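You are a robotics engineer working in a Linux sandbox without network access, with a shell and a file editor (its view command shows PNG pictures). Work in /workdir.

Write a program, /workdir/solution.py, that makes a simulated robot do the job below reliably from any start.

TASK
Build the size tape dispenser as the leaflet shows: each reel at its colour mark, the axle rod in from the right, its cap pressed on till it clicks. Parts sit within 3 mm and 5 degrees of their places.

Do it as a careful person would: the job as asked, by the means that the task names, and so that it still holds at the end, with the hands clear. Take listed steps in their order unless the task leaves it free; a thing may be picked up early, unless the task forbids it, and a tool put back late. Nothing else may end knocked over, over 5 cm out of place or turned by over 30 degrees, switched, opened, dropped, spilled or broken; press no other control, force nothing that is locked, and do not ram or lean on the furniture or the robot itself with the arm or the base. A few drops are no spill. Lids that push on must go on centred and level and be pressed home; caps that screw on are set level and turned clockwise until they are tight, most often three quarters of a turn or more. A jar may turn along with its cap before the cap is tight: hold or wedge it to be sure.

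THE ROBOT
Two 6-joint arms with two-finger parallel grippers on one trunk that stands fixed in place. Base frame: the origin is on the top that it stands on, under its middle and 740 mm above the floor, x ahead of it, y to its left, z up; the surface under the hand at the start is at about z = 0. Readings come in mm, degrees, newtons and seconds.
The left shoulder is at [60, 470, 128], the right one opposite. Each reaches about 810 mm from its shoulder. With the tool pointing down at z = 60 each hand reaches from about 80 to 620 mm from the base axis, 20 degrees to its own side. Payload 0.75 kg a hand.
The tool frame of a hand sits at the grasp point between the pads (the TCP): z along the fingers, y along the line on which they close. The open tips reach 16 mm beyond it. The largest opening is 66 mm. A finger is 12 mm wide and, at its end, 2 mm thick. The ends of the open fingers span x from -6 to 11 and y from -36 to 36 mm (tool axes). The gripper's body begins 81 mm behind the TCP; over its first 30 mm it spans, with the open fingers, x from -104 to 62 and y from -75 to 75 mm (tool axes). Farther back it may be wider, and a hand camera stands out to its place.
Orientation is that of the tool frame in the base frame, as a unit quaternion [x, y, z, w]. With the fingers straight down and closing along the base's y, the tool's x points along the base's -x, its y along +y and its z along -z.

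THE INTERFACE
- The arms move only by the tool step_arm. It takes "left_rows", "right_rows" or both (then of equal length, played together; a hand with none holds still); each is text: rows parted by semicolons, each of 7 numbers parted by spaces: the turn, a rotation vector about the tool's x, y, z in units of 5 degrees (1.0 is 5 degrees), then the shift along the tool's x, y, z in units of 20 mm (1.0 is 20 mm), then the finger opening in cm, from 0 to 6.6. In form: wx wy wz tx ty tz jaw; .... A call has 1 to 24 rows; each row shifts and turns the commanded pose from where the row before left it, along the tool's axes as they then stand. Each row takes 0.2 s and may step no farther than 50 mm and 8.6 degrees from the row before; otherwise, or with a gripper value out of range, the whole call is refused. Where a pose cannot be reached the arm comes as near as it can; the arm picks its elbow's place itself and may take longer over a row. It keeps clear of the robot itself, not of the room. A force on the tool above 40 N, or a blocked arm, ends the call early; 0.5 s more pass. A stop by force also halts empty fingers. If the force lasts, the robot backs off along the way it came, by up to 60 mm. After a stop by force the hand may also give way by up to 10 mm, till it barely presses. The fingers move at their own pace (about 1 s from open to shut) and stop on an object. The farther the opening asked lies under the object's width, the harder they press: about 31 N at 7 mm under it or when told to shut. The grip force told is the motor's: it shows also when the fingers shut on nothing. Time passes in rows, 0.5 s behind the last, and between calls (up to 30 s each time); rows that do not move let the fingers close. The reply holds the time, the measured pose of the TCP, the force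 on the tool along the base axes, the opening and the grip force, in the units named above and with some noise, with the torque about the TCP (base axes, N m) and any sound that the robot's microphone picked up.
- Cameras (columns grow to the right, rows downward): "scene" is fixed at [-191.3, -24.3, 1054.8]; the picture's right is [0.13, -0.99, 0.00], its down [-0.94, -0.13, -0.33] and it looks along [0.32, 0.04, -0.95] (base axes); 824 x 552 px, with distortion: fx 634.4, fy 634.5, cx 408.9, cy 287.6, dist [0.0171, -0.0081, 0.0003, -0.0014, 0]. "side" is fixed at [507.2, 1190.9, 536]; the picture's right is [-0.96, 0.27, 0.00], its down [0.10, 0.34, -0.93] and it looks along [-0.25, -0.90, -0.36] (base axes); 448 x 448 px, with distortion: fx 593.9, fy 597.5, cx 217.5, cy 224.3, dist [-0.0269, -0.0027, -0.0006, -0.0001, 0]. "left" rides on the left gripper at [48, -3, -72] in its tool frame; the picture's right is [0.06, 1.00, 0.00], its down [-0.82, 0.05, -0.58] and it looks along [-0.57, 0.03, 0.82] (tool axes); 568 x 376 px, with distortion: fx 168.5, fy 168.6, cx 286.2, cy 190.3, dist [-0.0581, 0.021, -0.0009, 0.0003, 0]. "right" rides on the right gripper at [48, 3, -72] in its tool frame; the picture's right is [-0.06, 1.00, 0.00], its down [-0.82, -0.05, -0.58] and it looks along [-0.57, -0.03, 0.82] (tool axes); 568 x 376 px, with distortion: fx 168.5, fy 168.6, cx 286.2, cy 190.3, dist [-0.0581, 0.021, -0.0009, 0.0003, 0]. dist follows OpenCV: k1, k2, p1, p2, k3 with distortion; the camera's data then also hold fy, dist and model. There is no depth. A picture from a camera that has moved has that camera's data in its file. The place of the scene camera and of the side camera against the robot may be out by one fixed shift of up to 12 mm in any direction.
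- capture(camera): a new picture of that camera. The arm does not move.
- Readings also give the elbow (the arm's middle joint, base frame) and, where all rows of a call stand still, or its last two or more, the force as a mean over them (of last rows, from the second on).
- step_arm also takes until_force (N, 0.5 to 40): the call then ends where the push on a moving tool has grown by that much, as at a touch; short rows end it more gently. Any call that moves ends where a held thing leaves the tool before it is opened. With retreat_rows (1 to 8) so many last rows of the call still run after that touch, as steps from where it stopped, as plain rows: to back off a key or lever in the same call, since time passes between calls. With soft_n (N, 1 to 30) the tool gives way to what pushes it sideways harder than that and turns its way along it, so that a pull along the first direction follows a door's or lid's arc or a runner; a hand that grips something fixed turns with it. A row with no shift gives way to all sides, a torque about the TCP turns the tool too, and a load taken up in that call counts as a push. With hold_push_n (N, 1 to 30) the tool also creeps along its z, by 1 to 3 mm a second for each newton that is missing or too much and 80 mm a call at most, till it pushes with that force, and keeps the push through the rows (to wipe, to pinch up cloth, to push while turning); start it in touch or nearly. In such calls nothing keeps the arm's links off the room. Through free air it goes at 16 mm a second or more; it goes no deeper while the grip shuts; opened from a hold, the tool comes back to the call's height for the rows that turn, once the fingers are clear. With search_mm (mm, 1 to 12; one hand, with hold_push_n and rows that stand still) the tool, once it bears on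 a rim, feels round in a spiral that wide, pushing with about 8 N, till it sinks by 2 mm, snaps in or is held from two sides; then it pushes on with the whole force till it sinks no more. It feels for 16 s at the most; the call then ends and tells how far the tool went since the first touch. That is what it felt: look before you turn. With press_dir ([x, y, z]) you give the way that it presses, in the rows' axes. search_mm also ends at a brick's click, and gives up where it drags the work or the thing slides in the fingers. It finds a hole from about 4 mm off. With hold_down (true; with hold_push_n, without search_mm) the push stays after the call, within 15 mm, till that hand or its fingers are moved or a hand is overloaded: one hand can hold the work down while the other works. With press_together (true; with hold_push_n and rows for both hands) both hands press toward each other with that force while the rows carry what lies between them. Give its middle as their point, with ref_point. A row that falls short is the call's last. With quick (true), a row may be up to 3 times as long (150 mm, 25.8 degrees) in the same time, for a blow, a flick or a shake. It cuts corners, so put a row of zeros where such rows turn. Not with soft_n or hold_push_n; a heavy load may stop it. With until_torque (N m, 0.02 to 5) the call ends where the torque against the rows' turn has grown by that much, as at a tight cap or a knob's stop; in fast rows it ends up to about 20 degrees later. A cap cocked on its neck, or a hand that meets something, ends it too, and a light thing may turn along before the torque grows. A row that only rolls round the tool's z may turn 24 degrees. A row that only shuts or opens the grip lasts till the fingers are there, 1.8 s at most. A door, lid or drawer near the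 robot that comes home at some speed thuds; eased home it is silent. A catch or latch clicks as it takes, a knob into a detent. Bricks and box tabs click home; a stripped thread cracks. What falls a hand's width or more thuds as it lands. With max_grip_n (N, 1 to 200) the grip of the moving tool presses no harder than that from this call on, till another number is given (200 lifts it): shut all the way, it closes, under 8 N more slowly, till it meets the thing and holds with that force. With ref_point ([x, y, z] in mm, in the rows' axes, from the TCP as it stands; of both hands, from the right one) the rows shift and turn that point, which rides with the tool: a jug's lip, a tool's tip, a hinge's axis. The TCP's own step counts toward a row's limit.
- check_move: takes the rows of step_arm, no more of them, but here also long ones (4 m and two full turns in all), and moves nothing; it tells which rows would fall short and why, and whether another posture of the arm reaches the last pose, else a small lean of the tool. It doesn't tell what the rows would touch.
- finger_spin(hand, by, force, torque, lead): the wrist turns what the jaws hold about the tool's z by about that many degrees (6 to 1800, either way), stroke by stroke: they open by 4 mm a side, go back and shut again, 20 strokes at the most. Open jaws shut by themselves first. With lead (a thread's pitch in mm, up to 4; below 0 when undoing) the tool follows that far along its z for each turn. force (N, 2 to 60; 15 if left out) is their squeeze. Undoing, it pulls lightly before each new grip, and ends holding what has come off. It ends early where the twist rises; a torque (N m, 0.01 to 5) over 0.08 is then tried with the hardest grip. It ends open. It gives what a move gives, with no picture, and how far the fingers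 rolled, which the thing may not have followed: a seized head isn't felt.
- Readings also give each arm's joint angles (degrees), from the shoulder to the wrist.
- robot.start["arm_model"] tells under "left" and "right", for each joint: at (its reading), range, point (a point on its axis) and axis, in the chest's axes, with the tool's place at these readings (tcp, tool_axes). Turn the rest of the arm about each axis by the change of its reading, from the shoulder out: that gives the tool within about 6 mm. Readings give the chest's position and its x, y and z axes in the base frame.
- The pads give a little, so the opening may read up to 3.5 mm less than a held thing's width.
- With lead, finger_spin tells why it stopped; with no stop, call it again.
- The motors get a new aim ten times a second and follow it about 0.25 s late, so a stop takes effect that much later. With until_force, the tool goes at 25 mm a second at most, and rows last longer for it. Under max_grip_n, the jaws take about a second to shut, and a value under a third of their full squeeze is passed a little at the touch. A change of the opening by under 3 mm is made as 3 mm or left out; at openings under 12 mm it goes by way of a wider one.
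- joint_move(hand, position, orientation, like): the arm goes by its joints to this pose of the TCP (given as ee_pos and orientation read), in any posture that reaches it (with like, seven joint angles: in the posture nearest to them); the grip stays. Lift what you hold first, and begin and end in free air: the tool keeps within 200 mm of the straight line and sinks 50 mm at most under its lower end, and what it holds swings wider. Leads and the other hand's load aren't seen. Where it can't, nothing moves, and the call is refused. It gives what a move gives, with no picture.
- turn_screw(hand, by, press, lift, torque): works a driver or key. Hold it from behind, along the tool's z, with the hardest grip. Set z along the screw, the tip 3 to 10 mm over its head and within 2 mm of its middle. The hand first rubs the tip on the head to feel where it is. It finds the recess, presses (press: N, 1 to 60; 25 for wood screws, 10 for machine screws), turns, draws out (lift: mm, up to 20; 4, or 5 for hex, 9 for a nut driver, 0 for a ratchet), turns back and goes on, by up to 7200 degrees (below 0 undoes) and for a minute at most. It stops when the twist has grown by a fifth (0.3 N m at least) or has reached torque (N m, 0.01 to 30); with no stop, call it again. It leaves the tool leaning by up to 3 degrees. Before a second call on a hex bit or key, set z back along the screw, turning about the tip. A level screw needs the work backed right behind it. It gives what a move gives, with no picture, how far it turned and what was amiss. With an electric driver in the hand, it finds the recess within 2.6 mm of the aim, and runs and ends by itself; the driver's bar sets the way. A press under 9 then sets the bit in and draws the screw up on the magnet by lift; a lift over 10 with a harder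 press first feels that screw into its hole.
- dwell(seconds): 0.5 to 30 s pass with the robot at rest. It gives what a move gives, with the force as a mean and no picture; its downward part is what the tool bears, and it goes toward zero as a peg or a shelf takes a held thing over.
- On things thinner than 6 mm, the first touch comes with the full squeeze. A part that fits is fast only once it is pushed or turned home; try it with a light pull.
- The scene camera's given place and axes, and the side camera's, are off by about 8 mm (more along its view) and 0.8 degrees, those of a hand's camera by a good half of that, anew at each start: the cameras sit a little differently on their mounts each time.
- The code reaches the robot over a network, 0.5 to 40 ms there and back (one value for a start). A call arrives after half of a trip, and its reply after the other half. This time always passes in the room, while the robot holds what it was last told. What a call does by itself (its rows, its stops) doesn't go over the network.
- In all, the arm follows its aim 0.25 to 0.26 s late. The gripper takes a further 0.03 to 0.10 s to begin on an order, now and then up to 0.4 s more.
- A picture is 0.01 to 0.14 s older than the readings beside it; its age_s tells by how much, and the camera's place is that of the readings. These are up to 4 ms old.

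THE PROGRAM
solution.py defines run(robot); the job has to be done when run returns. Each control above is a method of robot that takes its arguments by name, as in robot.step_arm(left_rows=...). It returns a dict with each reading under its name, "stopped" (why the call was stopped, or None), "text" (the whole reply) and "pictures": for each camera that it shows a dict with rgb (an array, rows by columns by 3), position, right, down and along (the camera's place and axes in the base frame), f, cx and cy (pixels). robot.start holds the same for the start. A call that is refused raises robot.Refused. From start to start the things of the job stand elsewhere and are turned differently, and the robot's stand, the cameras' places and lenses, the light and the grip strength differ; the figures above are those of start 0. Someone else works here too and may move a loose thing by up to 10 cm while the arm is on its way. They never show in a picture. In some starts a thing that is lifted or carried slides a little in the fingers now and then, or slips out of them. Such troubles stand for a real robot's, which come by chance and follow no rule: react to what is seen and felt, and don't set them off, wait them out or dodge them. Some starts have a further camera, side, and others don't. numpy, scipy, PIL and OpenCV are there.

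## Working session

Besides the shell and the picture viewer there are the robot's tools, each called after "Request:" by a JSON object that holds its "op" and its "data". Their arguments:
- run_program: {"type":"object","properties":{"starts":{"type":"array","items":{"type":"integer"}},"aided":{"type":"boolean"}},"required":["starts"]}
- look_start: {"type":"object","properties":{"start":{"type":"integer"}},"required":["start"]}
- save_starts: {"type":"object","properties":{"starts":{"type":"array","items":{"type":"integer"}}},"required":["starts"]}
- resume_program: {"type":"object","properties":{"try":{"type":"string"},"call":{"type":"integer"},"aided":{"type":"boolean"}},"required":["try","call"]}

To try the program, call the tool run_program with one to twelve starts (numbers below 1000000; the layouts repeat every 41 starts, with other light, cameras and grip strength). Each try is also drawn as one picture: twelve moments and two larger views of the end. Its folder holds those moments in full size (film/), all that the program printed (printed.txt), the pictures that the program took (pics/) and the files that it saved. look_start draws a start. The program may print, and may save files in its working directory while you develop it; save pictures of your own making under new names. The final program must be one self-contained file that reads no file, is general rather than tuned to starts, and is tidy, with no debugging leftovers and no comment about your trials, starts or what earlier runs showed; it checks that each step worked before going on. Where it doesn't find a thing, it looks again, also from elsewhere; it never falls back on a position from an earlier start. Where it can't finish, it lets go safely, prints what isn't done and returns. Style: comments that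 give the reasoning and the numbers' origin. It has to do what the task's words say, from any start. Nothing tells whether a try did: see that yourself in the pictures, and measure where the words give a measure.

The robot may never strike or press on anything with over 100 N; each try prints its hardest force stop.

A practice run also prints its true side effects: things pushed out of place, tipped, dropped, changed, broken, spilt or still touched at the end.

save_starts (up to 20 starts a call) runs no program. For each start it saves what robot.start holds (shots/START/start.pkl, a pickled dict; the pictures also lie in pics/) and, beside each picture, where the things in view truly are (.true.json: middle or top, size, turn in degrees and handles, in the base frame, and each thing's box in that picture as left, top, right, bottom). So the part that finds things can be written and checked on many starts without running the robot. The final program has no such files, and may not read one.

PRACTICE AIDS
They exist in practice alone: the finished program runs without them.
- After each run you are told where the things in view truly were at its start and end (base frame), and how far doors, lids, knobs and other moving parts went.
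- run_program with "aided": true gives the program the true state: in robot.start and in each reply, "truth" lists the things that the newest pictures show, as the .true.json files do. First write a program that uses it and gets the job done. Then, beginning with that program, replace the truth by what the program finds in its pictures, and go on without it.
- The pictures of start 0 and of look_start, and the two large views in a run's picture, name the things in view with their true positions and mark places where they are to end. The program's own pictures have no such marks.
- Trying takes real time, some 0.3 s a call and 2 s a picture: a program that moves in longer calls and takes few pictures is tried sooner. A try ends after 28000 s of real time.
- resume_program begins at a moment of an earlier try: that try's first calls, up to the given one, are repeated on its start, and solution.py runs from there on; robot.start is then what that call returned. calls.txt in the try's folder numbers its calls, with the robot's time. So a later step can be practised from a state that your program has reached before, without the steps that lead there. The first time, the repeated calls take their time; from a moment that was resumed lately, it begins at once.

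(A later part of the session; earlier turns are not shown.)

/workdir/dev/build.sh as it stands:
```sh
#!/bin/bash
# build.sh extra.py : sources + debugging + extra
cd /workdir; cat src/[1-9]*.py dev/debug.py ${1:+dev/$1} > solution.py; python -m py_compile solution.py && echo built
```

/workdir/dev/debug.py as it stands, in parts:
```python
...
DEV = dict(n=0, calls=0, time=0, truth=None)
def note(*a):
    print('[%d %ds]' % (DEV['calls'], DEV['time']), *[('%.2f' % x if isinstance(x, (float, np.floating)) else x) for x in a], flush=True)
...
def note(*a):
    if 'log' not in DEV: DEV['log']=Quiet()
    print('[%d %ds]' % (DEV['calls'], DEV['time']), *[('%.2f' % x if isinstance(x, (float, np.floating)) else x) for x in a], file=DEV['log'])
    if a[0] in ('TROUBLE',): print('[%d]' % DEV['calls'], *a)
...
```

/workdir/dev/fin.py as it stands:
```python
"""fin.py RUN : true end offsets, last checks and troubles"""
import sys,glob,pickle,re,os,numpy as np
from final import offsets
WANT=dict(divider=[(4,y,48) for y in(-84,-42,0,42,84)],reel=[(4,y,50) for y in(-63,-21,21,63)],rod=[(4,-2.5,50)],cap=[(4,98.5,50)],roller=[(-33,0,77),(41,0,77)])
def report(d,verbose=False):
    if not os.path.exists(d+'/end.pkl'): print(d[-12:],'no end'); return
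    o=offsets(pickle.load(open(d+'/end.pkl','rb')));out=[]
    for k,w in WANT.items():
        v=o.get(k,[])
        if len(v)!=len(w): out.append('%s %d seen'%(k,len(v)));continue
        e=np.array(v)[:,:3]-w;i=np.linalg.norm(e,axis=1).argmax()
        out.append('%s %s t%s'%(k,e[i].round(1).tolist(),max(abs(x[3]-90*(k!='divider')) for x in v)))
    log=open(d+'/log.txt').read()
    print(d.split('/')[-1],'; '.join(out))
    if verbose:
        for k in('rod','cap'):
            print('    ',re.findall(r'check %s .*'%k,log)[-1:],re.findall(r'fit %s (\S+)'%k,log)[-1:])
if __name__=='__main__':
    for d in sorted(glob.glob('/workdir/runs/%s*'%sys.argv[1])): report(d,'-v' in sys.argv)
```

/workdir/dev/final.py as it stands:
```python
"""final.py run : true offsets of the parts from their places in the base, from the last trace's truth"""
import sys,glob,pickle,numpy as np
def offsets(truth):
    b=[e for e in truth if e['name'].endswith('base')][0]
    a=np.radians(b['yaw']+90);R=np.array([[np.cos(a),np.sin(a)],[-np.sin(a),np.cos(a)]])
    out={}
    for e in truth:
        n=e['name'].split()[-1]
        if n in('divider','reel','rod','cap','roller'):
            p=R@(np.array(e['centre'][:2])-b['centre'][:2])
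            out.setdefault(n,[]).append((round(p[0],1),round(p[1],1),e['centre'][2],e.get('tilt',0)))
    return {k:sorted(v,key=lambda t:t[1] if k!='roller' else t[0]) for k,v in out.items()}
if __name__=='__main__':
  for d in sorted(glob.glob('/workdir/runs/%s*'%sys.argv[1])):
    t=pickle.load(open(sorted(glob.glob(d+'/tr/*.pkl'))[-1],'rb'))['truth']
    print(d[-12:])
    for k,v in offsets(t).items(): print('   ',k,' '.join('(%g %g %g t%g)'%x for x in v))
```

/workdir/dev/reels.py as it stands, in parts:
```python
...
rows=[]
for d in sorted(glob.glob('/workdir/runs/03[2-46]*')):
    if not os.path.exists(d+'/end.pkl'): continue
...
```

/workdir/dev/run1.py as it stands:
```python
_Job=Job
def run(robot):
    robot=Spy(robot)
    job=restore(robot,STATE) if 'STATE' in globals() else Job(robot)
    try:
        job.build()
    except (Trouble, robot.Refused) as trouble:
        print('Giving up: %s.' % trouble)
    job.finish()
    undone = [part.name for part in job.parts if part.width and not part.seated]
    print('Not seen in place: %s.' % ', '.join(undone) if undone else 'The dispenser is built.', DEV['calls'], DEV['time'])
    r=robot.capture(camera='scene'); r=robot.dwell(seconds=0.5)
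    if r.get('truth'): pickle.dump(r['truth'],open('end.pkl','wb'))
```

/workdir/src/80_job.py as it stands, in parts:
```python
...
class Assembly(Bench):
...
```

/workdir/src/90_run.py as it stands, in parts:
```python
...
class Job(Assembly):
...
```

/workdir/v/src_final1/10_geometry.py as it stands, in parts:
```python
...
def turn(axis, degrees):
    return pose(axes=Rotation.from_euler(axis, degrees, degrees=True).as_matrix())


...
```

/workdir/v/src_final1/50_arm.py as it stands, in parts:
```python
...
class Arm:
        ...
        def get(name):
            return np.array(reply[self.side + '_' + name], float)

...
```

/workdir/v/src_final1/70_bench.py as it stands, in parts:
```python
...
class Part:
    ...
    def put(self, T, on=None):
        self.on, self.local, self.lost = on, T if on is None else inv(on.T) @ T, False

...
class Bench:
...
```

```bash
cd /workdir/dev; python fin.py 042 | cut -c1-200; sed -i "s/03\[2-46\]\*/%s*'%sys.argv[1]+'/" reels.py; python reels.py 042; cd ..; for d in runs/042*; do echo ${d#runs/} stuck $(grep -c stuck $d/log.txt) regrasps $(grep -c "took .* reel" $d/log.txt) sighted $(grep -c sighted $d/log.txt) squeeze $(grep -c "squeeze 4" $d/log.txt) capgap $(grep -c "\] cap \[" $d/log.txt) wider $(grep -c wider $d/log.txt) detour $(grep -c detour $d/log.txt) $(grep -o "heard.*" $d/log.txt | sort | uniq -c | tr '\n' ' ' | cut -c1-160); done
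```

```text
042_start86 divider [0.0, 0.0, 0.0] t0; reel [-1.0, 1.0, 0.0] t0; rod [0.0, -1.5, -1.0] t0; cap [0.0, -0.5, -1.0] t0; roller [0.0, -1.0, 0.0] t0
042_start87 divider [-1.1, -0.1, 0.0] t0; reel [-2.5, -0.1, 0.0] t0; rod [-0.1, 1.2, -1.0] t0; cap [-1.0, 1.5, -1.0] t0; roller [-1.0, 1.4, 0.0] t0
042_start88 divider [0.7, -0.3, 0.0] t0; reel [-0.3, 1.5, -1.0] t0; rod [0.3, -0.1, -1.0] t0; cap [0.7, 0.5, -1.0] t0; roller [0.7, 1.6, 0.0] t0
042_start89 divider [0.5, -0.8, 0.0] t0; reel [0.2, -1.4, 0.0] t0; rod [-0.5, -0.3, -1.0] t0; cap [-0.5, -0.1, -1.0] t0; roller [-0.4, -1.5, 0.0] t0
042_start90 divider [1.0, 0.0, 0.0] t0; reel [1.0, 1.0, -1.0] t0; rod [1.0, -0.5, -1.0] t0; cap [1.0, -0.5, -1.0] t0; roller [1.0, 2.0, 0.0] t0
042_start92 divider [-1.0, -0.5, 0.0] t0; reel [-0.9, -1.3, 0.0] t0; rod [-0.4, -1.0, -1.0] t0; cap [-1.2, -0.9, -1.0] t0; roller [-0.4, -0.7, 0.0] t0
042_start93 divider [1.0, -1.0, 0.0] t2; reel [-1.0, 1.0, -1.0] t0; rod [1.0, -1.5, -1.0] t0; cap [1.0, -0.5, -1.0] t0; roller [0.0, -1.0, 0.0] t0
042_start94 divider [-0.8, 0.1, 0.0] t0; reel [0.7, 1.4, 0.0] t0; rod [-0.3, 0.6, -1.0] t0; cap [0.5, 1.0, -1.0] t0; roller [0.5, 1.4, 0.0] t0
042_start96 divider [-1.0, 0.0, 0.0] t0; reel [-2.0, -1.0, 0.0] t0; rod [-1.0, -0.5, -1.0] t0; cap [-1.0, 0.5, -1.0] t0; roller [0.0, -2.0, 0.0] t0
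042_start97 divider [-0.5, -1.1, 0.0] t0; reel [-0.4, -2.1, -1.0] t0; rod [-0.1, -0.6, -1.0] t0; cap [-0.3, -0.5, -1.0] t0; roller [0.0, -1.7, 0.0] t0
042_start98 divider [1.2, -0.4, 0.0] t0; reel [1.5, -0.7, 0.0] t0; rod [0.2, -0.2, -1.0] t0; cap [1.1, 0.1, -1.0] t0; roller [0.9, 0.8, 0.0] t0
042_start99 divider [1.1, -0.2, 0.0] t0; reel [2.3, -0.2, 0.0] t0; rod [0.9, -0.7, -1.0] t0; cap [0.4, -0.6, -1.0] t0; roller [0.9, -0.9, 0.0] t0
48 true x y z | first check | last check
mean [-0.15  0.09 49.52 -0.37  0.13  0.7  -0.42  0.03  0.49  0.    2.6 ]
std  [ 0.88  0.72  0.5   0.72  2.14  0.39  0.68  0.66  0.38 46.96  0.76]
min  [ -2.19  -1.4   49.    -1.88  -5.63   0.05  -1.77  -1.28  -0.08 -63.     2.  ]
max  [ 1.77  1.48 50.    1.61  5.44  1.82  1.29  1.41  1.43 63.    5.  ]
corr x 0.8746430019613343 corr y 0.9000110446188453 first/last x 0.8289509811331942
hist true x [ 0  1  2  7  7  8 13  4  4  2  0  0]
hist seen x [ 0  0  2  9 11 12 10  3  1  0  0  0]
hist first x [ 0  0  3  6 14 10  8  6  0  1  0  0]
hist true y [ 0  0  0  3  6  9 13 10  7  0  0  0]
hist seen y [ 0  0  0  3  7 13 14  5  6  0  0  0]
seen norm [0.93 1.54 1.85 1.88]
[[ -2.19  -0.34  50.    -1.23  -0.45   0.37  -1.5   -0.41   0.1  -63.     2.  ]
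 [ -1.95  -0.44  50.    -1.88  -0.14   0.32  -1.77  -0.43   0.41  21.     2.  ]
 [ -1.56  -1.    50.     0.29  -2.08   1.1   -0.97  -0.78   0.64 -21.     3.  ]
 [ -1.16   1.4   49.    -0.91   1.45   1.32  -0.87   0.52  -0.04 -63.     3.  ]
 [  1.77   0.26  50.     0.84   0.56   0.73   0.93   0.13   0.9  -21.     2.  ]
 [ -1.36  -1.1   50.    -0.16  -1.1    0.76  -1.38  -1.28   0.34 -63.     2.  ]
 [  1.04   1.24  50.     0.08   1.05   0.84   0.03   1.2    0.3  -21.     2.  ]
 [  1.54  -0.44  50.     1.61   1.35   0.2    1.29  -0.84   0.15 -21.     3.  ]
 [ -0.61   1.48  49.    -0.42  -1.71   1.46  -0.23   1.05   0.35  21.     3.  ]
 [  0.54   1.4   49.     0.5   -1.37   0.58   0.09   1.21   0.15 -21.     4.  ]]
042_start86 stuck 0 regrasps 15 sighted 2 squeeze 1 capgap 5 wider 1 detour 2 1 heard': 'snap'}
042_start87 stuck 0 regrasps 10 sighted 2 squeeze 1 capgap 5 wider 0 detour 0 1 heard': 'snap'}
042_start88 stuck 1 regrasps 12 sighted 2 squeeze 1 capgap 4 wider 0 detour 2 1 heard': 'snap'}
042_start89 stuck 0 regrasps 10 sighted 2 squeeze 1 capgap 4 wider 0 detour 0 1 heard': 'snap'}
042_start90 stuck 0 regrasps 13 sighted 2 squeeze 1 capgap 3 wider 0 detour 1 1 heard': 'snap'}
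042_start92 stuck 0 regrasps 9 sighted 2 squeeze 1 capgap 3 wider 1 detour 0 1 heard': 'snap'}
042_start93 stuck 0 regrasps 12 sighted 2 squeeze 1 capgap 4 wider 0 detour 2 1 heard': 'snap'}
042_start94 stuck 4 regrasps 9 sighted 2 squeeze 1 capgap 4 wider 1 detour 0 1 heard': 'snap'}
042_start96 stuck 0 regrasps 12 sighted 2 squeeze 1 capgap 3 wider 0 detour 0 1 heard': 'snap'}
042_start97 stuck 0 regrasps 13 sighted 2 squeeze 1 capgap 3 wider 1 detour 0 1 heard': 'snap'}
042_start98 stuck 1 regrasps 11 sighted 2 squeeze 1 capgap 3 wider 0 detour 2 1 heard': 'snap'}
042_start99 stuck 0 regrasps 11 sighted 2 squeeze 1 capgap 3 wider 1 detour 0 1 heard': 'snap'}
```

```bash
cd /workdir; cat dev/run1.py > dev/flip.py; cat >> dev/flip.py <<'EOF'

# ---- a cap taken the wrong way round (development only) ----
_fetch_slanted, _orient, _run = Assembly.fetch_slanted, Bench.orient_cap, run
def fetch_slanted(self, arm, part):
    _fetch_slanted(self, arm, part)
    if part is self.cap and DEV.pop('flip', False):
        note('TROUBLE', 'forced: cap laid on its side')
        part.local = part.local @ turn('z', 180); DEV['wrong'] = True
        _fetch_slanted(self, arm, part)
        DEV['wrong'] = False
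def orient_cap(self, pic):
    _orient(self, pic)
    if DEV.get('wrong'): self.cap.put(self.cap.T @ turn('z', 180))
_build_seat = Job.seat
def seat(self, part, step):
    if DEV['calls'] > 1330: raise KeyboardInterrupt
    _build_seat(self, part, step)
Assembly.fetch_slanted, Bench.orient_cap, Job.seat = fetch_slanted, orient_cap, seat
def run(robot):
    DEV['flip'] = int(np.asarray(robot.start['pictures']['scene']['rgb']).sum()) % 3 > 0
    try: _run(robot)
    except KeyboardInterrupt: print('cut short')
EOF
dev/build.sh flip.py
```

```text
built
```

Request:
{"op": "run_program", "data": {"starts": [101,102,103,104,105,106,108,109,110,111,112,113], "aided": true}}

```text
start 101: the program ran to its end; ended at 1474 s after 984 calls; force stops 0; side effects: none; picture: runs/043_start101/film.png
truly, at the start (base frame, mm): tape dispenser base middle [285.0, 4.0, 14.0], turned -91.0 degrees; plywood divider middle [301.0, 356.0, 43.0], turned -104.0 degrees; plywood divider middle [290.0, 315.0, 43.0], turned -104.0 degrees; plywood divider middle [280.0, 275.0, 43.0], turned -104.0 degrees; plywood divider middle [269.0, 234.0, 43.0], turned -104.0 degrees; plywood divider middle [259.0, 193.0, 43.0], turned -104.0 degrees; size tape reel middle [307.0, -279.0, 20.0], turned -91.0 degrees; size tape reel middle [129.0, -119.0, 12.0], turned -90.0 degrees; size tape reel middle [283.0, -181.0, 20.0], turned 19.0 degrees; size tape reel middle [223.0, -277.0, 20.0], turned 29.0 degrees; axle rod middle [292.0, -414.0, 26.0], turned -91.0 degrees; guide roller middle [294.0, -338.0, 26.0], turned -91.0 degrees; guide roller middle [293.0, -376.0, 26.0], turned -91.0 degrees; end cap middle [399.0, -263.0, 18.0], turned -119.0 degrees; reel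 board middle [295.0, -299.0, 13.0], turned -91.0 degrees; tape dispenser leaflet middle [544.0, 17.0, 133.0], turned -87.0 degrees
truly, at the end (base frame, mm): tape dispenser base middle [285.0, 3.0, 14.0], turned -91.0 degrees; plywood divider middle [290.0, 88.0, 48.0], turned -91.0 degrees; plywood divider middle [290.0, 46.0, 48.0], turned -91.0 degrees; plywood divider middle [289.0, 3.0, 48.0], turned -91.0 degrees; plywood divider middle [288.0, -39.0, 48.0], turned -91.0 degrees; plywood divider middle [288.0, -81.0, 48.0], turned -91.0 degrees; size tape reel middle [289.0, 67.0, 50.0], turned 179.0 degrees; size tape reel middle [289.0, 24.0, 50.0], turned 179.0 degrees; size tape reel middle [288.0, -18.0, 50.0], turned -1.0 degrees; size tape reel middle [287.0, -61.0, 50.0], turned 179.0 degrees; axle rod middle [289.0, 1.0, 49.0], turned -1.0 degrees; guide roller middle [326.0, 3.0, 77.0], turned -1.0 degrees; guide roller middle [252.0, 4.0, 77.0], turned -1.0 degrees; end cap middle [290.0, 103.0, 49.0], turned -1.0 degrees; hemmed pair of shorts middle [281.0, -576.0, 32.0], its own corners (two of the hem, then the upper outer ends) [[267.0, -557.0, 1.0], [269.0, -640.0, 1.0], [333.0, -636.0, 3.0], [334.0, -515.0, 2.0]], the middle of its top edge [344.0, -573.0, 2.0], 16% lying open; teal t-shirt middle [330.0, 584.0, 32.0], its own corners (two of the hem, then the upper outer ends) [[251.0, 580.0, 1.0], [323.0, 588.0, 1.0], [379.0, 486.0, 1.0], [275.0, 661.0, 1.0]], the middle of its top edge [414.0, 562.0, 5.0], 20% lying open
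[642] TROUBLE forced: cap laid on its side
[815] TROUBLE the cap does not snap on
Looking again: the cap does not snap on.
The dispenser is built. 982 1472.5

start 102: the program ran to its end; ended at 1886 s after 1358 calls; force stops 0; side effects: tr cap is still touched; picture: runs/043_start102/film.png
truly, at the start (base frame, mm): tape dispenser base middle [330.0, 12.0, 14.0], turned -80.0 degrees; plywood divider middle [327.0, 364.0, 43.0], turned -90.0 degrees; plywood divider middle [327.0, 322.0, 43.0], turned -90.0 degrees; plywood divider middle [327.0, 280.0, 43.0], turned -90.0 degrees; plywood divider middle [327.0, 238.0, 43.0], turned -90.0 degrees; plywood divider middle [327.0, 196.0, 43.0], turned -90.0 degrees; size tape reel middle [355.0, -277.0, 20.0], turned -93.0 degrees; size tape reel middle [305.0, -189.0, 20.0], turned 7.0 degrees; size tape reel middle [423.0, -162.0, 20.0], turned 168.0 degrees; size tape reel middle [272.0, -273.0, 20.0], turned 27.0 degrees; axle rod middle [337.0, -412.0, 26.0], turned -93.0 degrees; guide roller middle [340.0, -336.0, 26.0], turned -93.0 degrees; guide roller middle [338.0, -374.0, 26.0], turned -93.0 degrees; end cap middle [442.0, -289.0, 18.0], turned 135.0 degrees; tape dispenser leaflet middle [597.0, -29.0, 133.0], turned -87.0 degrees; reel board middle [342.0, -297.0, 13.0], turned -93.0 degrees
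truly, at the end (base frame, mm): tape dispenser base middle [362.0, -29.0, 14.0], turned -91.0 degrees; plywood divider middle [367.0, 53.0, 48.0], turned -91.0 degrees; plywood divider middle [366.0, 13.0, 48.0], turned -91.0 degrees; plywood divider middle [365.0, -29.0, 48.0], turned -91.0 degrees; plywood divider middle [365.0, -71.0, 48.0], turned -91.0 degrees; plywood divider middle [365.0, -111.0, 48.0], turned -91.0 degrees; size tape reel middle [366.0, 29.0, 49.0], turned 179.0 degrees; size tape reel middle [365.0, -4.0, 50.0], turned 179.0 degrees; size tape reel middle [365.0, -46.0, 50.0], turned 179.0 degrees; size tape reel middle [366.0, -90.0, 50.0], turned 179.0 degrees; axle rod middle [366.0, -30.0, 49.0], turned -1.0 degrees; guide roller middle [340.0, -336.0, 26.0], turned -93.0 degrees; guide roller middle [338.0, -374.0, 26.0], turned -93.0 degrees; end cap middle [277.0, 491.0, 209.0], turned -151.0 degrees; hemmed pair of shorts middle [332.0, -576.0, 32.0], its own corners (two of the hem, then the upper outer ends) [[317.0, -557.0, 1.0], [319.0, -639.0, 1.0], [383.0, -635.0, 3.0], [384.0, -515.0, 2.0]], the middle of its top edge [394.0, -573.0, 2.0], 16% lying open; teal t-shirt middle [380.0, 585.0, 32.0], its own corners (two of the hem, then the upper outer ends) [[301.0, 580.0, 1.0], [373.0, 588.0, 1.0], [429.0, 486.0, 1.0], [325.0, 661.0, 1.0]], the middle of its top edge [464.0, 562.0, 5.0], 20% lying open
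[736] TROUBLE forced: cap laid on its side
[942] TROUBLE the cap does not snap on
Looking again: the cap does not snap on.
[1142] TROUBLE the cap does not snap on
Looking again: the cap does not snap on.
[1350] TROUBLE the cap does not snap on
Looking again: the cap does not snap on.
cut short

start 103: the program ran to its end; ended at 1907 s after 1346 calls; force stops 0; side effects: tr cap is still touched; picture: runs/043_start103/film.png
truly, at the start (base frame, mm): tape dispenser base middle [333.0, -15.0, 14.0], turned -90.0 degrees; plywood divider middle [327.0, 364.0, 43.0], turned -90.0 degrees; plywood divider middle [327.0, 322.0, 43.0], turned -90.0 degrees; plywood divider middle [327.0, 280.0, 43.0], turned -90.0 degrees; plywood divider middle [327.0, 238.0, 43.0], turned -90.0 degrees; plywood divider middle [327.0, 196.0, 43.0], turned -90.0 degrees; size tape reel middle [350.0, -278.0, 20.0], turned -86.0 degrees; size tape reel middle [260.0, -202.0, 20.0], turned -46.0 degrees; size tape reel middle [362.0, -195.0, 20.0], turned -10.0 degrees; size tape reel middle [266.0, -284.0, 20.0], turned 34.0 degrees; axle rod middle [347.0, -414.0, 26.0], turned -86.0 degrees; guide roller middle [342.0, -338.0, 26.0], turned -86.0 degrees; guide roller middle [344.0, -376.0, 26.0], turned -86.0 degrees; end cap middle [572.0, -244.0, 10.0], turned -169.0 degrees; tape dispenser leaflet middle [599.0, 30.0, 133.0], turned -88.0 degrees; reel board middle [339.0, -299.0, 13.0], turned -86.0 degrees
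truly, at the end (base frame, mm): tape dispenser base middle [335.0, -19.0, 14.0], turned -91.0 degrees; plywood divider middle [341.0, 65.0, 48.0], turned -91.0 degrees; plywood divider middle [340.0, 23.0, 48.0], turned -91.0 degrees; plywood divider middle [339.0, -19.0, 48.0], turned -91.0 degrees; plywood divider middle [339.0, -62.0, 48.0], turned -91.0 degrees; plywood divider middle [338.0, -103.0, 48.0], turned -91.0 degrees; size tape reel middle [340.0, 41.0, 49.0], turned 179.0 degrees; size tape reel middle [339.0, 2.0, 50.0], turned -1.0 degrees; size tape reel middle [338.0, -40.0, 50.0], turned -1.0 degrees; size tape reel middle [338.0, -83.0, 49.0], turned 179.0 degrees; axle rod middle [339.0, -21.0, 49.0], turned 179.0 degrees; guide roller middle [342.0, -338.0, 26.0], turned -86.0 degrees; guide roller middle [344.0, -376.0, 26.0], turned -86.0 degrees; end cap middle [290.0, 489.0, 199.0], turned 150.0 degrees; hemmed pair of shorts middle [332.0, -576.0, 32.0], its own corners (two of the hem, then the upper outer ends) [[317.0, -557.0, 1.0], [319.0, -639.0, 1.0], [383.0, -635.0, 3.0], [384.0, -515.0, 2.0]], the middle of its top edge [394.0, -573.0, 2.0], 16% lying open; teal t-shirt middle [380.0, 585.0, 32.0], its own corners (two of the hem, then the upper outer ends) [[301.0, 580.0, 1.0], [373.0, 588.0, 1.0], [429.0, 486.0, 1.0], [325.0, 661.0, 1.0]], the middle of its top edge [464.0, 562.0, 5.0], 20% lying open
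[757] TROUBLE forced: cap laid on its side
[988] TROUBLE the cap does not snap on
Looking again: the cap does not snap on.
[1158] TROUBLE the cap does not snap on
Looking again: the cap does not snap on.
[1338] TROUBLE the cap does not snap on
Looking again: the cap does not snap on.
cut short

start 104: the program ran to its end; ended at 1936 s after 1347 calls; force stops 0; side effects: none; picture: runs/043_start104/film.png
truly, at the start (base frame, mm): tape dispenser base middle [337.0, 0.0, 14.0], turned -90.0 degrees; plywood divider middle [323.0, 354.0, 43.0], turned -91.0 degrees; plywood divider middle [322.0, 312.0, 43.0], turned -91.0 degrees; plywood divider middle [322.0, 270.0, 43.0], turned -91.0 degrees; plywood divider middle [321.0, 228.0, 43.0], turned -91.0 degrees; plywood divider middle [321.0, 186.0, 43.0], turned -91.0 degrees; size tape reel middle [359.0, -280.0, 20.0], turned -90.0 degrees; size tape reel middle [201.0, -151.0, 12.0], turned 35.0 degrees; size tape reel middle [367.0, -181.0, 20.0], turned 57.0 degrees; size tape reel middle [219.0, -243.0, 17.0], turned 85.0 degrees; axle rod middle [347.0, -415.0, 26.0], turned -90.0 degrees; guide roller middle [347.0, -339.0, 26.0], turned -90.0 degrees; guide roller middle [347.0, -377.0, 26.0], turned -90.0 degrees; end cap middle [456.0, -243.0, 18.0], turned 44.0 degrees; tape dispenser leaflet middle [589.0, 4.0, 133.0], turned -88.0 degrees; reel board middle [347.0, -300.0, 13.0], turned -90.0 degrees
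truly, at the end (base frame, mm): tape dispenser base middle [337.0, 0.0, 14.0], turned -90.0 degrees; plywood divider middle [341.0, 84.0, 48.0], turned -90.0 degrees; plywood divider middle [341.0, 42.0, 48.0], turned -90.0 degrees; plywood divider middle [341.0, 0.0, 48.0], turned -90.0 degrees; plywood divider middle [341.0, -42.0, 48.0], turned -90.0 degrees; plywood divider middle [341.0, -84.0, 48.0], turned -90.0 degrees; size tape reel middle [340.0, 63.0, 49.0], turned 0.0 degrees; size tape reel middle [340.0, 20.0, 50.0], turned -180.0 degrees; size tape reel middle [341.0, -19.0, 50.0], turned 0.0 degrees; size tape reel middle [342.0, -62.0, 49.0], turned -180.0 degrees; axle rod middle [341.0, -2.0, 49.0], turned 180.0 degrees; guide roller middle [378.0, 1.0, 77.0], turned 0.0 degrees; guide roller middle [304.0, 0.0, 77.0], turned 0.0 degrees; end cap middle [341.0, 99.0, 49.0], turned 180.0 degrees; hemmed pair of shorts middle [332.0, -576.0, 32.0], its own corners (two of the hem, then the upper outer ends) [[317.0, -557.0, 1.0], [319.0, -639.0, 1.0], [383.0, -635.0, 3.0], [384.0, -515.0, 2.0]], the middle of its top edge [394.0, -573.0, 2.0], 16% lying open; teal t-shirt middle [380.0, 585.0, 32.0], its own corners (two of the hem, then the upper outer ends) [[301.0, 580.0, 1.0], [373.0, 588.0, 1.0], [429.0, 486.0, 1.0], [325.0, 661.0, 1.0]], the middle of its top edge [464.0, 562.0, 5.0], 20% lying open
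[764] TROUBLE forced: cap laid on its side
[955] TROUBLE the cap does not snap on
Looking again: the cap does not snap on.
[1119] TROUBLE the cap does not snap on
Looking again: the cap does not snap on.
The dispenser is built. 1345 1935.4

start 105: the program ran to its end; ended at 1560 s after 1076 calls; force stops 0; side effects: none; picture: runs/043_start105/film.png
truly, at the start (base frame, mm): tape dispenser base middle [336.0, 20.0, 14.0], turned -95.0 degrees; plywood divider middle [327.0, 364.0, 43.0], turned -90.0 degrees; plywood divider middle [327.0, 322.0, 43.0], turned -90.0 degrees; plywood divider middle [327.0, 280.0, 43.0], turned -90.0 degrees; plywood divider middle [327.0, 238.0, 43.0], turned -90.0 degrees; plywood divider middle [327.0, 196.0, 43.0], turned -90.0 degrees; size tape reel middle [350.0, -286.0, 20.0], turned -89.0 degrees; size tape reel middle [269.0, -172.0, 20.0], turned 12.0 degrees; size tape reel middle [349.0, -204.0, 20.0], turned -9.0 degrees; size tape reel middle [266.0, -287.0, 20.0], turned 31.0 degrees; axle rod middle [340.0, -422.0, 26.0], turned -89.0 degrees; guide roller middle [339.0, -346.0, 26.0], turned -89.0 degrees; guide roller middle [339.0, -384.0, 26.0], turned -89.0 degrees; end cap middle [485.0, -297.0, 10.0], turned 32.0 degrees; reel board middle [338.0, -307.0, 13.0], turned -89.0 degrees; hemmed pair of shorts middle [332.0, -576.0, 32.0], its own corners (two of the hem, then the upper outer ends) [[317.0, -557.0, 1.0], [319.0, -639.0, 1.0], [383.0, -635.0, 3.0], [384.0, -515.0, 2.0]], the middle of its top edge [394.0, -573.0, 2.0], 16% lying open
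truly, at the end (base frame, mm): tape dispenser base middle [239.0, 43.0, 14.0], turned -96.0 degrees; plywood divider middle [251.0, 126.0, 48.0], turned -96.0 degrees; plywood divider middle [247.0, 85.0, 48.0], turned -96.0 degrees; plywood divider middle [242.0, 43.0, 48.0], turned -96.0 degrees; plywood divider middle [238.0, 2.0, 48.0], turned -96.0 degrees; plywood divider middle [234.0, -41.0, 48.0], turned -96.0 degrees; size tape reel middle [249.0, 106.0, 50.0], turned 170.0 degrees; size tape reel middle [244.0, 64.0, 50.0], turned 174.0 degrees; size tape reel middle [240.0, 22.0, 50.0], turned 173.0 degrees; size tape reel middle [236.0, -19.0, 49.0], turned 174.0 degrees; axle rod middle [242.0, 40.0, 49.0], turned 174.0 degrees; guide roller middle [280.0, 40.0, 77.0], turned -6.0 degrees; guide roller middle [205.0, 45.0, 77.0], turned -6.0 degrees; end cap middle [252.0, 141.0, 49.0], turned 174.0 degrees; hemmed pair of shorts middle [332.0, -576.0, 32.0], its own corners (two of the hem, then the upper outer ends) [[317.0, -557.0, 1.0], [319.0, -639.0, 1.0], [383.0, -635.0, 3.0], [384.0, -515.0, 2.0]], the middle of its top edge [394.0, -573.0, 2.0], 16% lying open; teal t-shirt middle [380.0, 585.0, 32.0], its own corners (two of the hem, then the upper outer ends) [[301.0, 580.0, 1.0], [373.0, 588.0, 1.0], [429.0, 486.0, 1.0], [325.0, 661.0, 1.0]], the middle of its top edge [464.0, 562.0, 5.0], 20% lying open
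[19] TROUBLE the views of the base do not agree, as if it had been moved
Looking again: the views of the base do not agree, as if it had been moved.
[727] TROUBLE forced: cap laid on its side
[905] TROUBLE the cap does not snap on
Looking again: the cap does not snap on.
The dispenser is built. 1074 1559.0

start 106: the program ran to its end; ended at 2023 s after 1247 calls; force stops 0; side effects: none; picture: runs/043_start106/film.png
truly, at the start (base frame, mm): tape dispenser base middle [334.0, 21.0, 14.0], turned -89.0 degrees; plywood divider middle [327.0, 364.0, 43.0], turned -90.0 degrees; plywood divider middle [327.0, 322.0, 43.0], turned -90.0 degrees; plywood divider middle [327.0, 280.0, 43.0], turned -90.0 degrees; plywood divider middle [327.0, 238.0, 43.0], turned -90.0 degrees; plywood divider middle [327.0, 196.0, 43.0], turned -90.0 degrees; size tape reel middle [359.0, -280.0, 20.0], turned -90.0 degrees; size tape reel middle [205.0, -129.0, 12.0], turned 22.0 degrees; size tape reel middle [359.0, -198.0, 20.0], turned -10.0 degrees; size tape reel middle [275.0, -280.0, 20.0], turned 30.0 degrees; axle rod middle [347.0, -415.0, 26.0], turned -90.0 degrees; guide roller middle [347.0, -339.0, 26.0], turned -90.0 degrees; guide roller middle [347.0, -377.0, 26.0], turned -90.0 degrees; end cap middle [499.0, -267.0, 10.0], turned -3.0 degrees; reel board middle [347.0, -300.0, 13.0], turned -90.0 degrees; tape dispenser leaflet middle [592.0, -1.0, 133.0], turned -91.0 degrees
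truly, at the end (base frame, mm): tape dispenser base middle [334.0, 21.0, 14.0], turned -89.0 degrees; plywood divider middle [338.0, 105.0, 48.0], turned -89.0 degrees; plywood divider middle [338.0, 63.0, 48.0], turned -89.0 degrees; plywood divider middle [338.0, 21.0, 48.0], turned -89.0 degrees; plywood divider middle [338.0, -21.0, 48.0], turned -89.0 degrees; plywood divider middle [339.0, -61.0, 48.0], turned -89.0 degrees; size tape reel middle [337.0, 83.0, 49.0], turned -179.0 degrees; size tape reel middle [338.0, 42.0, 49.0], turned 1.0 degrees; size tape reel middle [339.0, 0.0, 49.0], turned -179.0 degrees; size tape reel middle [340.0, -41.0, 50.0], turned -179.0 degrees; axle rod middle [338.0, 21.0, 49.0], turned 0.0 degrees; guide roller middle [347.0, -339.0, 26.0], turned -90.0 degrees; guide roller middle [347.0, -377.0, 26.0], turned -90.0 degrees; end cap middle [156.0, 252.0, 11.0], turned 147.0 degrees; hemmed pair of shorts middle [331.0, -576.0, 32.0], its own corners (two of the hem, then the upper outer ends) [[317.0, -557.0, 1.0], [319.0, -640.0, 1.0], [383.0, -636.0, 3.0], [384.0, -515.0, 2.0]], the middle of its top edge [394.0, -573.0, 2.0], 16% lying open; teal t-shirt middle [380.0, 584.0, 32.0], its own corners (two of the hem, then the upper outer ends) [[301.0, 580.0, 1.0], [373.0, 588.0, 1.0], [429.0, 486.0, 1.0], [325.0, 661.0, 1.0]], the middle of its top edge [464.0, 562.0, 5.0], 20% lying open
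[699] TROUBLE forced: cap laid on its side
[743] TROUBLE the cap does not stay in view
Looking again: the cap does not stay in view.
[811] TROUBLE the cap does not stay in view
Looking again: the cap does not stay in view.
[879] TROUBLE the cap does not stay in view
Looking again: the cap does not stay in view.
[947] TROUBLE the cap does not stay in view
Looking again: the cap does not stay in view.
[1190] TROUBLE the cap does not snap on
Looking again: the cap does not snap on.
[1240] TROUBLE the cap does not stay in view
Giving up: the cap does not stay in view.
Not seen in place: cap, roller, roller. 1245 2021.8

start 108: the program ran to its end; ended at 1624 s after 1125 calls; force stops 0; side effects: none; picture: runs/043_start108/film.png
truly, at the start (base frame, mm): tape dispenser base middle [337.0, 0.0, 14.0], turned -90.0 degrees; plywood divider middle [325.0, 360.0, 43.0], turned -91.0 degrees; plywood divider middle [325.0, 318.0, 43.0], turned -91.0 degrees; plywood divider middle [324.0, 276.0, 43.0], turned -91.0 degrees; plywood divider middle [324.0, 234.0, 43.0], turned -91.0 degrees; plywood divider middle [323.0, 192.0, 43.0], turned -91.0 degrees; size tape reel middle [359.0, -280.0, 20.0], turned -90.0 degrees; size tape reel middle [176.0, -164.0, 12.0], turned -171.0 degrees; size tape reel middle [359.0, -198.0, 20.0], turned -10.0 degrees; size tape reel middle [275.0, -280.0, 20.0], turned 30.0 degrees; axle rod middle [347.0, -415.0, 26.0], turned -90.0 degrees; guide roller middle [347.0, -339.0, 26.0], turned -90.0 degrees; guide roller middle [347.0, -377.0, 26.0], turned -90.0 degrees; end cap middle [442.0, -271.0, 18.0], turned 159.0 degrees; tape dispenser leaflet middle [595.0, -8.0, 133.0], turned -94.0 degrees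; reel board middle [347.0, -300.0, 13.0], turned -90.0 degrees
truly, at the end (base frame, mm): tape dispenser base middle [337.0, 0.0, 14.0], turned -90.0 degrees; plywood divider middle [341.0, 84.0, 48.0], turned -90.0 degrees; plywood divider middle [341.0, 42.0, 48.0], turned -90.0 degrees; plywood divider middle [341.0, 0.0, 48.0], turned -90.0 degrees; plywood divider middle [342.0, -42.0, 48.0], turned -90.0 degrees; plywood divider middle [342.0, -84.0, 48.0], turned -90.0 degrees; size tape reel middle [340.0, 63.0, 50.0], turned -179.0 degrees; size tape reel middle [341.0, 21.0, 50.0], turned 0.0 degrees; size tape reel middle [341.0, -22.0, 49.0], turned 0.0 degrees; size tape reel middle [342.0, -63.0, 49.0], turned 180.0 degrees; axle rod middle [341.0, -2.0, 49.0], turned 0.0 degrees; guide roller middle [378.0, -2.0, 77.0], turned 0.0 degrees; guide roller middle [305.0, 0.0, 77.0], turned 0.0 degrees; end cap middle [341.0, 99.0, 49.0], turned 0.0 degrees; hemmed pair of shorts middle [331.0, -576.0, 32.0], its own corners (two of the hem, then the upper outer ends) [[317.0, -557.0, 1.0], [319.0, -640.0, 1.0], [383.0, -636.0, 3.0], [384.0, -515.0, 2.0]], the middle of its top edge [394.0, -573.0, 2.0], 16% lying open; teal t-shirt middle [380.0, 584.0, 32.0], its own corners (two of the hem, then the upper outer ends) [[301.0, 580.0, 1.0], [373.0, 588.0, 1.0], [429.0, 486.0, 1.0], [325.0, 661.0, 1.0]], the middle of its top edge [464.0, 562.0, 5.0], 20% lying open
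[752] TROUBLE forced: cap laid on its side
[950] TROUBLE the cap does not snap on
Looking again: the cap does not snap on.
The dispenser is built. 1123 1623.0

start 109: the program ran to its end; ended at 1562 s after 1048 calls; force stops 0; side effects: none; picture: runs/043_start109/film.png
truly, at the start (base frame, mm): tape dispenser base middle [331.0, 76.0, 14.0], turned -83.0 degrees; plywood divider middle [327.0, 414.0, 43.0], turned -90.0 degrees; plywood divider middle [327.0, 372.0, 43.0], turned -90.0 degrees; plywood divider middle [327.0, 330.0, 43.0], turned -90.0 degrees; plywood divider middle [327.0, 288.0, 43.0], turned -90.0 degrees; plywood divider middle [327.0, 246.0, 43.0], turned -90.0 degrees; size tape reel middle [347.0, -226.0, 20.0], turned -85.0 degrees; size tape reel middle [256.0, -151.0, 20.0], turned -45.0 degrees; size tape reel middle [339.0, -144.0, 20.0], turned -5.0 degrees; size tape reel middle [263.0, -233.0, 20.0], turned 35.0 degrees; axle rod middle [347.0, -362.0, 26.0], turned -85.0 degrees; guide roller middle [340.0, -286.0, 26.0], turned -85.0 degrees; guide roller middle [343.0, -324.0, 26.0], turned -85.0 degrees; end cap middle [506.0, -271.0, 10.0], turned 167.0 degrees; reel board middle [336.0, -247.0, 13.0], turned -85.0 degrees; tape dispenser leaflet middle [589.0, 45.0, 133.0], turned -87.0 degrees
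truly, at the end (base frame, mm): tape dispenser base middle [331.0, 77.0, 14.0], turned -83.0 degrees; plywood divider middle [323.0, 160.0, 48.0], turned -82.0 degrees; plywood divider middle [329.0, 118.0, 48.0], turned -83.0 degrees; plywood divider middle [334.0, 77.0, 48.0], turned -83.0 degrees; plywood divider middle [340.0, 35.0, 48.0], turned -82.0 degrees; plywood divider middle [345.0, -5.0, 48.0], turned -82.0 degrees; size tape reel middle [326.0, 140.0, 49.0], turned 7.0 degrees; size tape reel middle [331.0, 97.0, 50.0], turned -173.0 degrees; size tape reel middle [338.0, 57.0, 49.0], turned 7.0 degrees; size tape reel middle [342.0, 13.0, 50.0], turned -173.0 degrees; axle rod middle [335.0, 74.0, 49.0], turned 8.0 degrees; guide roller middle [371.0, 82.0, 77.0], turned 8.0 degrees; guide roller middle [297.0, 73.0, 77.0], turned 7.0 degrees; end cap middle [322.0, 174.0, 49.0], turned 8.0 degrees; hemmed pair of shorts middle [331.0, -526.0, 32.0], its own corners (two of the hem, then the upper outer ends) [[317.0, -507.0, 1.0], [319.0, -590.0, 1.0], [383.0, -586.0, 3.0], [384.0, -465.0, 2.0]], the middle of its top edge [394.0, -523.0, 2.0], 16% lying open; teal t-shirt middle [380.0, 634.0, 32.0], its own corners (two of the hem, then the upper outer ends) [[301.0, 630.0, 1.0], [373.0, 638.0, 1.0], [429.0, 536.0, 1.0], [325.0, 711.0, 1.0]], the middle of its top edge [464.0, 612.0, 5.0], 20% lying open
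[679] TROUBLE forced: cap laid on its side
[861] TROUBLE the cap does not snap on
Looking again: the cap does not snap on.
The dispenser is built. 1046 1561.2

start 110: the program ran to its end; ended at 1419 s after 935 calls; force stops 0; side effects: none; picture: runs/043_start110/film.png
truly, at the start (base frame, mm): tape dispenser base middle [330.0, 14.0, 14.0], turned -64.0 degrees; plywood divider middle [327.0, 364.0, 43.0], turned -90.0 degrees; plywood divider middle [327.0, 322.0, 43.0], turned -90.0 degrees; plywood divider middle [327.0, 280.0, 43.0], turned -90.0 degrees; plywood divider middle [327.0, 238.0, 43.0], turned -90.0 degrees; plywood divider middle [327.0, 196.0, 43.0], turned -90.0 degrees; size tape reel middle [358.0, -285.0, 20.0], turned -87.0 degrees; size tape reel middle [242.0, -213.0, 20.0], turned 93.0 degrees; size tape reel middle [343.0, -197.0, 20.0], turned -175.0 degrees; size tape reel middle [275.0, -290.0, 20.0], turned 33.0 degrees; axle rod middle [354.0, -421.0, 26.0], turned -87.0 degrees; guide roller middle [350.0, -345.0, 26.0], turned -87.0 degrees; guide roller middle [352.0, -383.0, 26.0], turned -87.0 degrees; end cap middle [455.0, -264.0, 18.0], turned -152.0 degrees; reel board middle [348.0, -306.0, 13.0], turned -87.0 degrees; tape dispenser leaflet middle [597.0, -4.0, 133.0], turned -92.0 degrees
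truly, at the end (base frame, mm): tape dispenser base middle [330.0, 14.0, 14.0], turned -64.0 degrees; plywood divider middle [296.0, 90.0, 48.0], turned -64.0 degrees; plywood divider middle [314.0, 54.0, 48.0], turned -64.0 degrees; plywood divider middle [333.0, 16.0, 48.0], turned -64.0 degrees; plywood divider middle [351.0, -22.0, 48.0], turned -64.0 degrees; plywood divider middle [370.0, -60.0, 48.0], turned -64.0 degrees; size tape reel middle [306.0, 74.0, 50.0], turned 26.0 degrees; size tape reel middle [324.0, 36.0, 50.0], turned -151.0 degrees; size tape reel middle [342.0, -3.0, 50.0], turned -151.0 degrees; size tape reel middle [360.0, -40.0, 49.0], turned -154.0 degrees; axle rod middle [335.0, 11.0, 49.0], turned 26.0 degrees; guide roller middle [366.0, 32.0, 77.0], turned 26.0 degrees; guide roller middle [300.0, -2.0, 77.0], turned 26.0 degrees; end cap middle [290.0, 102.0, 49.0], turned 26.0 degrees; hemmed pair of shorts middle [332.0, -576.0, 32.0], its own corners (two of the hem, then the upper outer ends) [[317.0, -557.0, 1.0], [319.0, -639.0, 1.0], [383.0, -635.0, 3.0], [384.0, -515.0, 2.0]], the middle of its top edge [394.0, -573.0, 2.0], 16% lying open; teal t-shirt middle [380.0, 585.0, 32.0], its own corners (two of the hem, then the upper outer ends) [[301.0, 580.0, 1.0], [373.0, 588.0, 1.0], [429.0, 486.0, 1.0], [325.0, 661.0, 1.0]], the middle of its top edge [464.0, 562.0, 5.0], 20% lying open
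[775] TROUBLE forced: cap laid on its side
The dispenser is built. 933 1418.1

start 111: the program ran to its end; ended at 1592 s after 1082 calls; force stops 0; side effects: none; picture: runs/043_start111/film.png
truly, at the start (base frame, mm): tape dispenser base middle [335.0, 12.0, 14.0], turned -93.0 degrees; plywood divider middle [325.0, 362.0, 43.0], turned -91.0 degrees; plywood divider middle [324.0, 320.0, 43.0], turned -91.0 degrees; plywood divider middle [323.0, 278.0, 43.0], turned -91.0 degrees; plywood divider middle [322.0, 236.0, 43.0], turned -91.0 degrees; plywood divider middle [321.0, 194.0, 43.0], turned -91.0 degrees; size tape reel middle [359.0, -280.0, 20.0], turned -90.0 degrees; size tape reel middle [308.0, -161.0, 20.0], turned -1.0 degrees; size tape reel middle [430.0, -169.0, 20.0], turned 100.0 degrees; size tape reel middle [275.0, -280.0, 20.0], turned 30.0 degrees; axle rod middle [347.0, -415.0, 26.0], turned -90.0 degrees; guide roller middle [347.0, -339.0, 26.0], turned -90.0 degrees; guide roller middle [347.0, -377.0, 26.0], turned -90.0 degrees; end cap middle [564.0, -242.0, 10.0], turned 159.0 degrees; reel board middle [347.0, -300.0, 13.0], turned -90.0 degrees; tape dispenser leaflet middle [585.0, 13.0, 133.0], turned -89.0 degrees
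truly, at the end (base frame, mm): tape dispenser base middle [335.0, 10.0, 14.0], turned -93.0 degrees; plywood divider middle [344.0, 93.0, 48.0], turned -93.0 degrees; plywood divider middle [342.0, 51.0, 48.0], turned -93.0 degrees; plywood divider middle [340.0, 9.0, 48.0], turned -93.0 degrees; plywood divider middle [338.0, -33.0, 48.0], turned -93.0 degrees; plywood divider middle [335.0, -74.0, 48.0], turned -93.0 degrees; size tape reel middle [342.0, 73.0, 50.0], turned 177.0 degrees; size tape reel middle [342.0, 30.0, 50.0], turned 177.0 degrees; size tape reel middle [339.0, -13.0, 50.0], turned 177.0 degrees; size tape reel middle [336.0, -54.0, 50.0], turned 177.0 degrees; axle rod middle [340.0, 6.0, 49.0], turned -3.0 degrees; guide roller middle [377.0, 8.0, 77.0], turned -3.0 degrees; guide roller middle [303.0, 11.0, 77.0], turned -3.0 degrees; end cap middle [346.0, 107.0, 49.0], turned -3.0 degrees; hemmed pair of shorts middle [331.0, -576.0, 32.0], its own corners (two of the hem, then the upper outer ends) [[317.0, -557.0, 1.0], [319.0, -640.0, 1.0], [383.0, -636.0, 3.0], [384.0, -515.0, 2.0]], the middle of its top edge [394.0, -573.0, 2.0], 16% lying open; teal t-shirt middle [380.0, 584.0, 32.0], its own corners (two of the hem, then the upper outer ends) [[301.0, 580.0, 1.0], [373.0, 588.0, 1.0], [429.0, 486.0, 1.0], [325.0, 661.0, 1.0]], the middle of its top edge [464.0, 562.0, 5.0], 20% lying open
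[729] TROUBLE forced: cap laid on its side
[909] TROUBLE the cap does not snap on
Looking again: the cap does not snap on.
The dispenser is built. 1080 1590.5

start 112: the program ran to its end; ended at 1289 s after 859 calls; force stops 0; side effects: none; picture: runs/043_start112/film.png
truly, at the start (base frame, mm): tape dispenser base middle [328.0, 17.0, 14.0], turned -84.0 degrees; plywood divider middle [327.0, 364.0, 43.0], turned -90.0 degrees; plywood divider middle [327.0, 322.0, 43.0], turned -90.0 degrees; plywood divider middle [327.0, 280.0, 43.0], turned -90.0 degrees; plywood divider middle [327.0, 238.0, 43.0], turned -90.0 degrees; plywood divider middle [327.0, 196.0, 43.0], turned -90.0 degrees; size tape reel middle [359.0, -280.0, 20.0], turned -90.0 degrees; size tape reel middle [217.0, -219.0, 17.0], turned -125.0 degrees; size tape reel middle [330.0, -178.0, 20.0], turned 141.0 degrees; size tape reel middle [94.0, -234.0, 12.0], turned -29.0 degrees; axle rod middle [347.0, -415.0, 26.0], turned -90.0 degrees; guide roller middle [347.0, -339.0, 26.0], turned -90.0 degrees; guide roller middle [347.0, -377.0, 26.0], turned -90.0 degrees; end cap middle [432.0, -240.0, 18.0], turned -90.0 degrees; reel board middle [347.0, -300.0, 13.0], turned -90.0 degrees; tape dispenser leaflet middle [598.0, -13.0, 133.0], turned -86.0 degrees
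truly, at the end (base frame, mm): tape dispenser base middle [328.0, 17.0, 14.0], turned -84.0 degrees; plywood divider middle [324.0, 101.0, 48.0], turned -84.0 degrees; plywood divider middle [328.0, 59.0, 48.0], turned -84.0 degrees; plywood divider middle [332.0, 18.0, 48.0], turned -84.0 degrees; plywood divider middle [337.0, -24.0, 48.0], turned -84.0 degrees; plywood divider middle [341.0, -66.0, 48.0], turned -85.0 degrees; size tape reel middle [325.0, 80.0, 49.0], turned -174.0 degrees; size tape reel middle [329.0, 38.0, 50.0], turned -174.0 degrees; size tape reel middle [333.0, -4.0, 49.0], turned -174.0 degrees; size tape reel middle [338.0, -45.0, 49.0], turned 7.0 degrees; axle rod middle [333.0, 15.0, 49.0], turned 6.0 degrees; guide roller middle [369.0, 21.0, 77.0], turned 6.0 degrees; guide roller middle [295.0, 15.0, 77.0], turned 6.0 degrees; end cap middle [323.0, 116.0, 49.0], turned -174.0 degrees; hemmed pair of shorts middle [331.0, -576.0, 32.0], its own corners (two of the hem, then the upper outer ends) [[317.0, -557.0, 1.0], [319.0, -640.0, 1.0], [383.0, -636.0, 3.0], [384.0, -515.0, 2.0]], the middle of its top edge [394.0, -573.0, 2.0], 16% lying open; teal t-shirt middle [380.0, 584.0, 32.0], its own corners (two of the hem, then the upper outer ends) [[301.0, 580.0, 1.0], [373.0, 588.0, 1.0], [429.0, 486.0, 1.0], [325.0, 661.0, 1.0]], the middle of its top edge [464.0, 562.0, 5.0], 20% lying open
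The dispenser is built. 857 1288.3

start 113: the program ran to its end; ended at 1797 s after 1241 calls; force stops 0; side effects: none; picture: runs/043_start113/film.png
truly, at the start (base frame, mm): tape dispenser base middle [278.0, 44.0, 14.0], turned -108.0 degrees; plywood divider middle [277.0, 414.0, 43.0], turned -90.0 degrees; plywood divider middle [277.0, 372.0, 43.0], turned -90.0 degrees; plywood divider middle [277.0, 330.0, 43.0], turned -90.0 degrees; plywood divider middle [277.0, 288.0, 43.0], turned -90.0 degrees; plywood divider middle [277.0, 246.0, 43.0], turned -90.0 degrees; size tape reel middle [297.0, -226.0, 20.0], turned -91.0 degrees; size tape reel middle [214.0, -143.0, 20.0], turned -51.0 degrees; size tape reel middle [298.0, -144.0, 20.0], turned -11.0 degrees; size tape reel middle [213.0, -225.0, 20.0], turned 29.0 degrees; axle rod middle [283.0, -361.0, 26.0], turned -91.0 degrees; guide roller middle [284.0, -285.0, 26.0], turned -91.0 degrees; guide roller middle [284.0, -323.0, 26.0], turned -91.0 degrees; end cap middle [517.0, -264.0, 10.0], turned -5.0 degrees; tape dispenser leaflet middle [519.0, 33.0, 133.0], turned -89.0 degrees; reel board middle [285.0, -246.0, 13.0], turned -91.0 degrees
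truly, at the end (base frame, mm): tape dispenser base middle [278.0, 44.0, 14.0], turned -108.0 degrees; plywood divider middle [307.0, 122.0, 48.0], turned -108.0 degrees; plywood divider middle [295.0, 83.0, 48.0], turned -108.0 degrees; plywood divider middle [282.0, 43.0, 48.0], turned -108.0 degrees; plywood divider middle [268.0, 3.0, 48.0], turned -108.0 degrees; plywood divider middle [256.0, -37.0, 48.0], turned -108.0 degrees; size tape reel middle [302.0, 104.0, 50.0], turned -18.0 degrees; size tape reel middle [288.0, 62.0, 50.0], turned 162.0 degrees; size tape reel middle [274.0, 23.0, 50.0], turned 162.0 degrees; size tape reel middle [262.0, -15.0, 50.0], turned 162.0 degrees; axle rod middle [281.0, 40.0, 49.0], turned -18.0 degrees; guide roller middle [316.0, 29.0, 77.0], turned -18.0 degrees; guide roller middle [245.0, 52.0, 77.0], turned -18.0 degrees; end cap middle [312.0, 136.0, 49.0], turned -18.0 degrees; hemmed pair of shorts middle [281.0, -526.0, 32.0], its own corners (two of the hem, then the upper outer ends) [[267.0, -507.0, 1.0], [269.0, -589.0, 1.0], [333.0, -585.0, 3.0], [334.0, -465.0, 2.0]], the middle of its top edge [344.0, -523.0, 2.0], 16% lying open; teal t-shirt middle [330.0, 634.0, 32.0], its own corners (two of the hem, then the upper outer ends) [[251.0, 630.0, 1.0], [323.0, 638.0, 1.0], [379.0, 536.0, 1.0], [275.0, 711.0, 1.0]], the middle of its top edge [414.0, 612.0, 5.0], 20% lying open
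[660] TROUBLE forced: cap laid on its side
[847] TROUBLE the cap does not snap on
Looking again: the cap does not snap on.
[1023] TROUBLE the cap does not snap on
Looking again: the cap does not snap on.
The dispenser is built. 1239 1796.4
```

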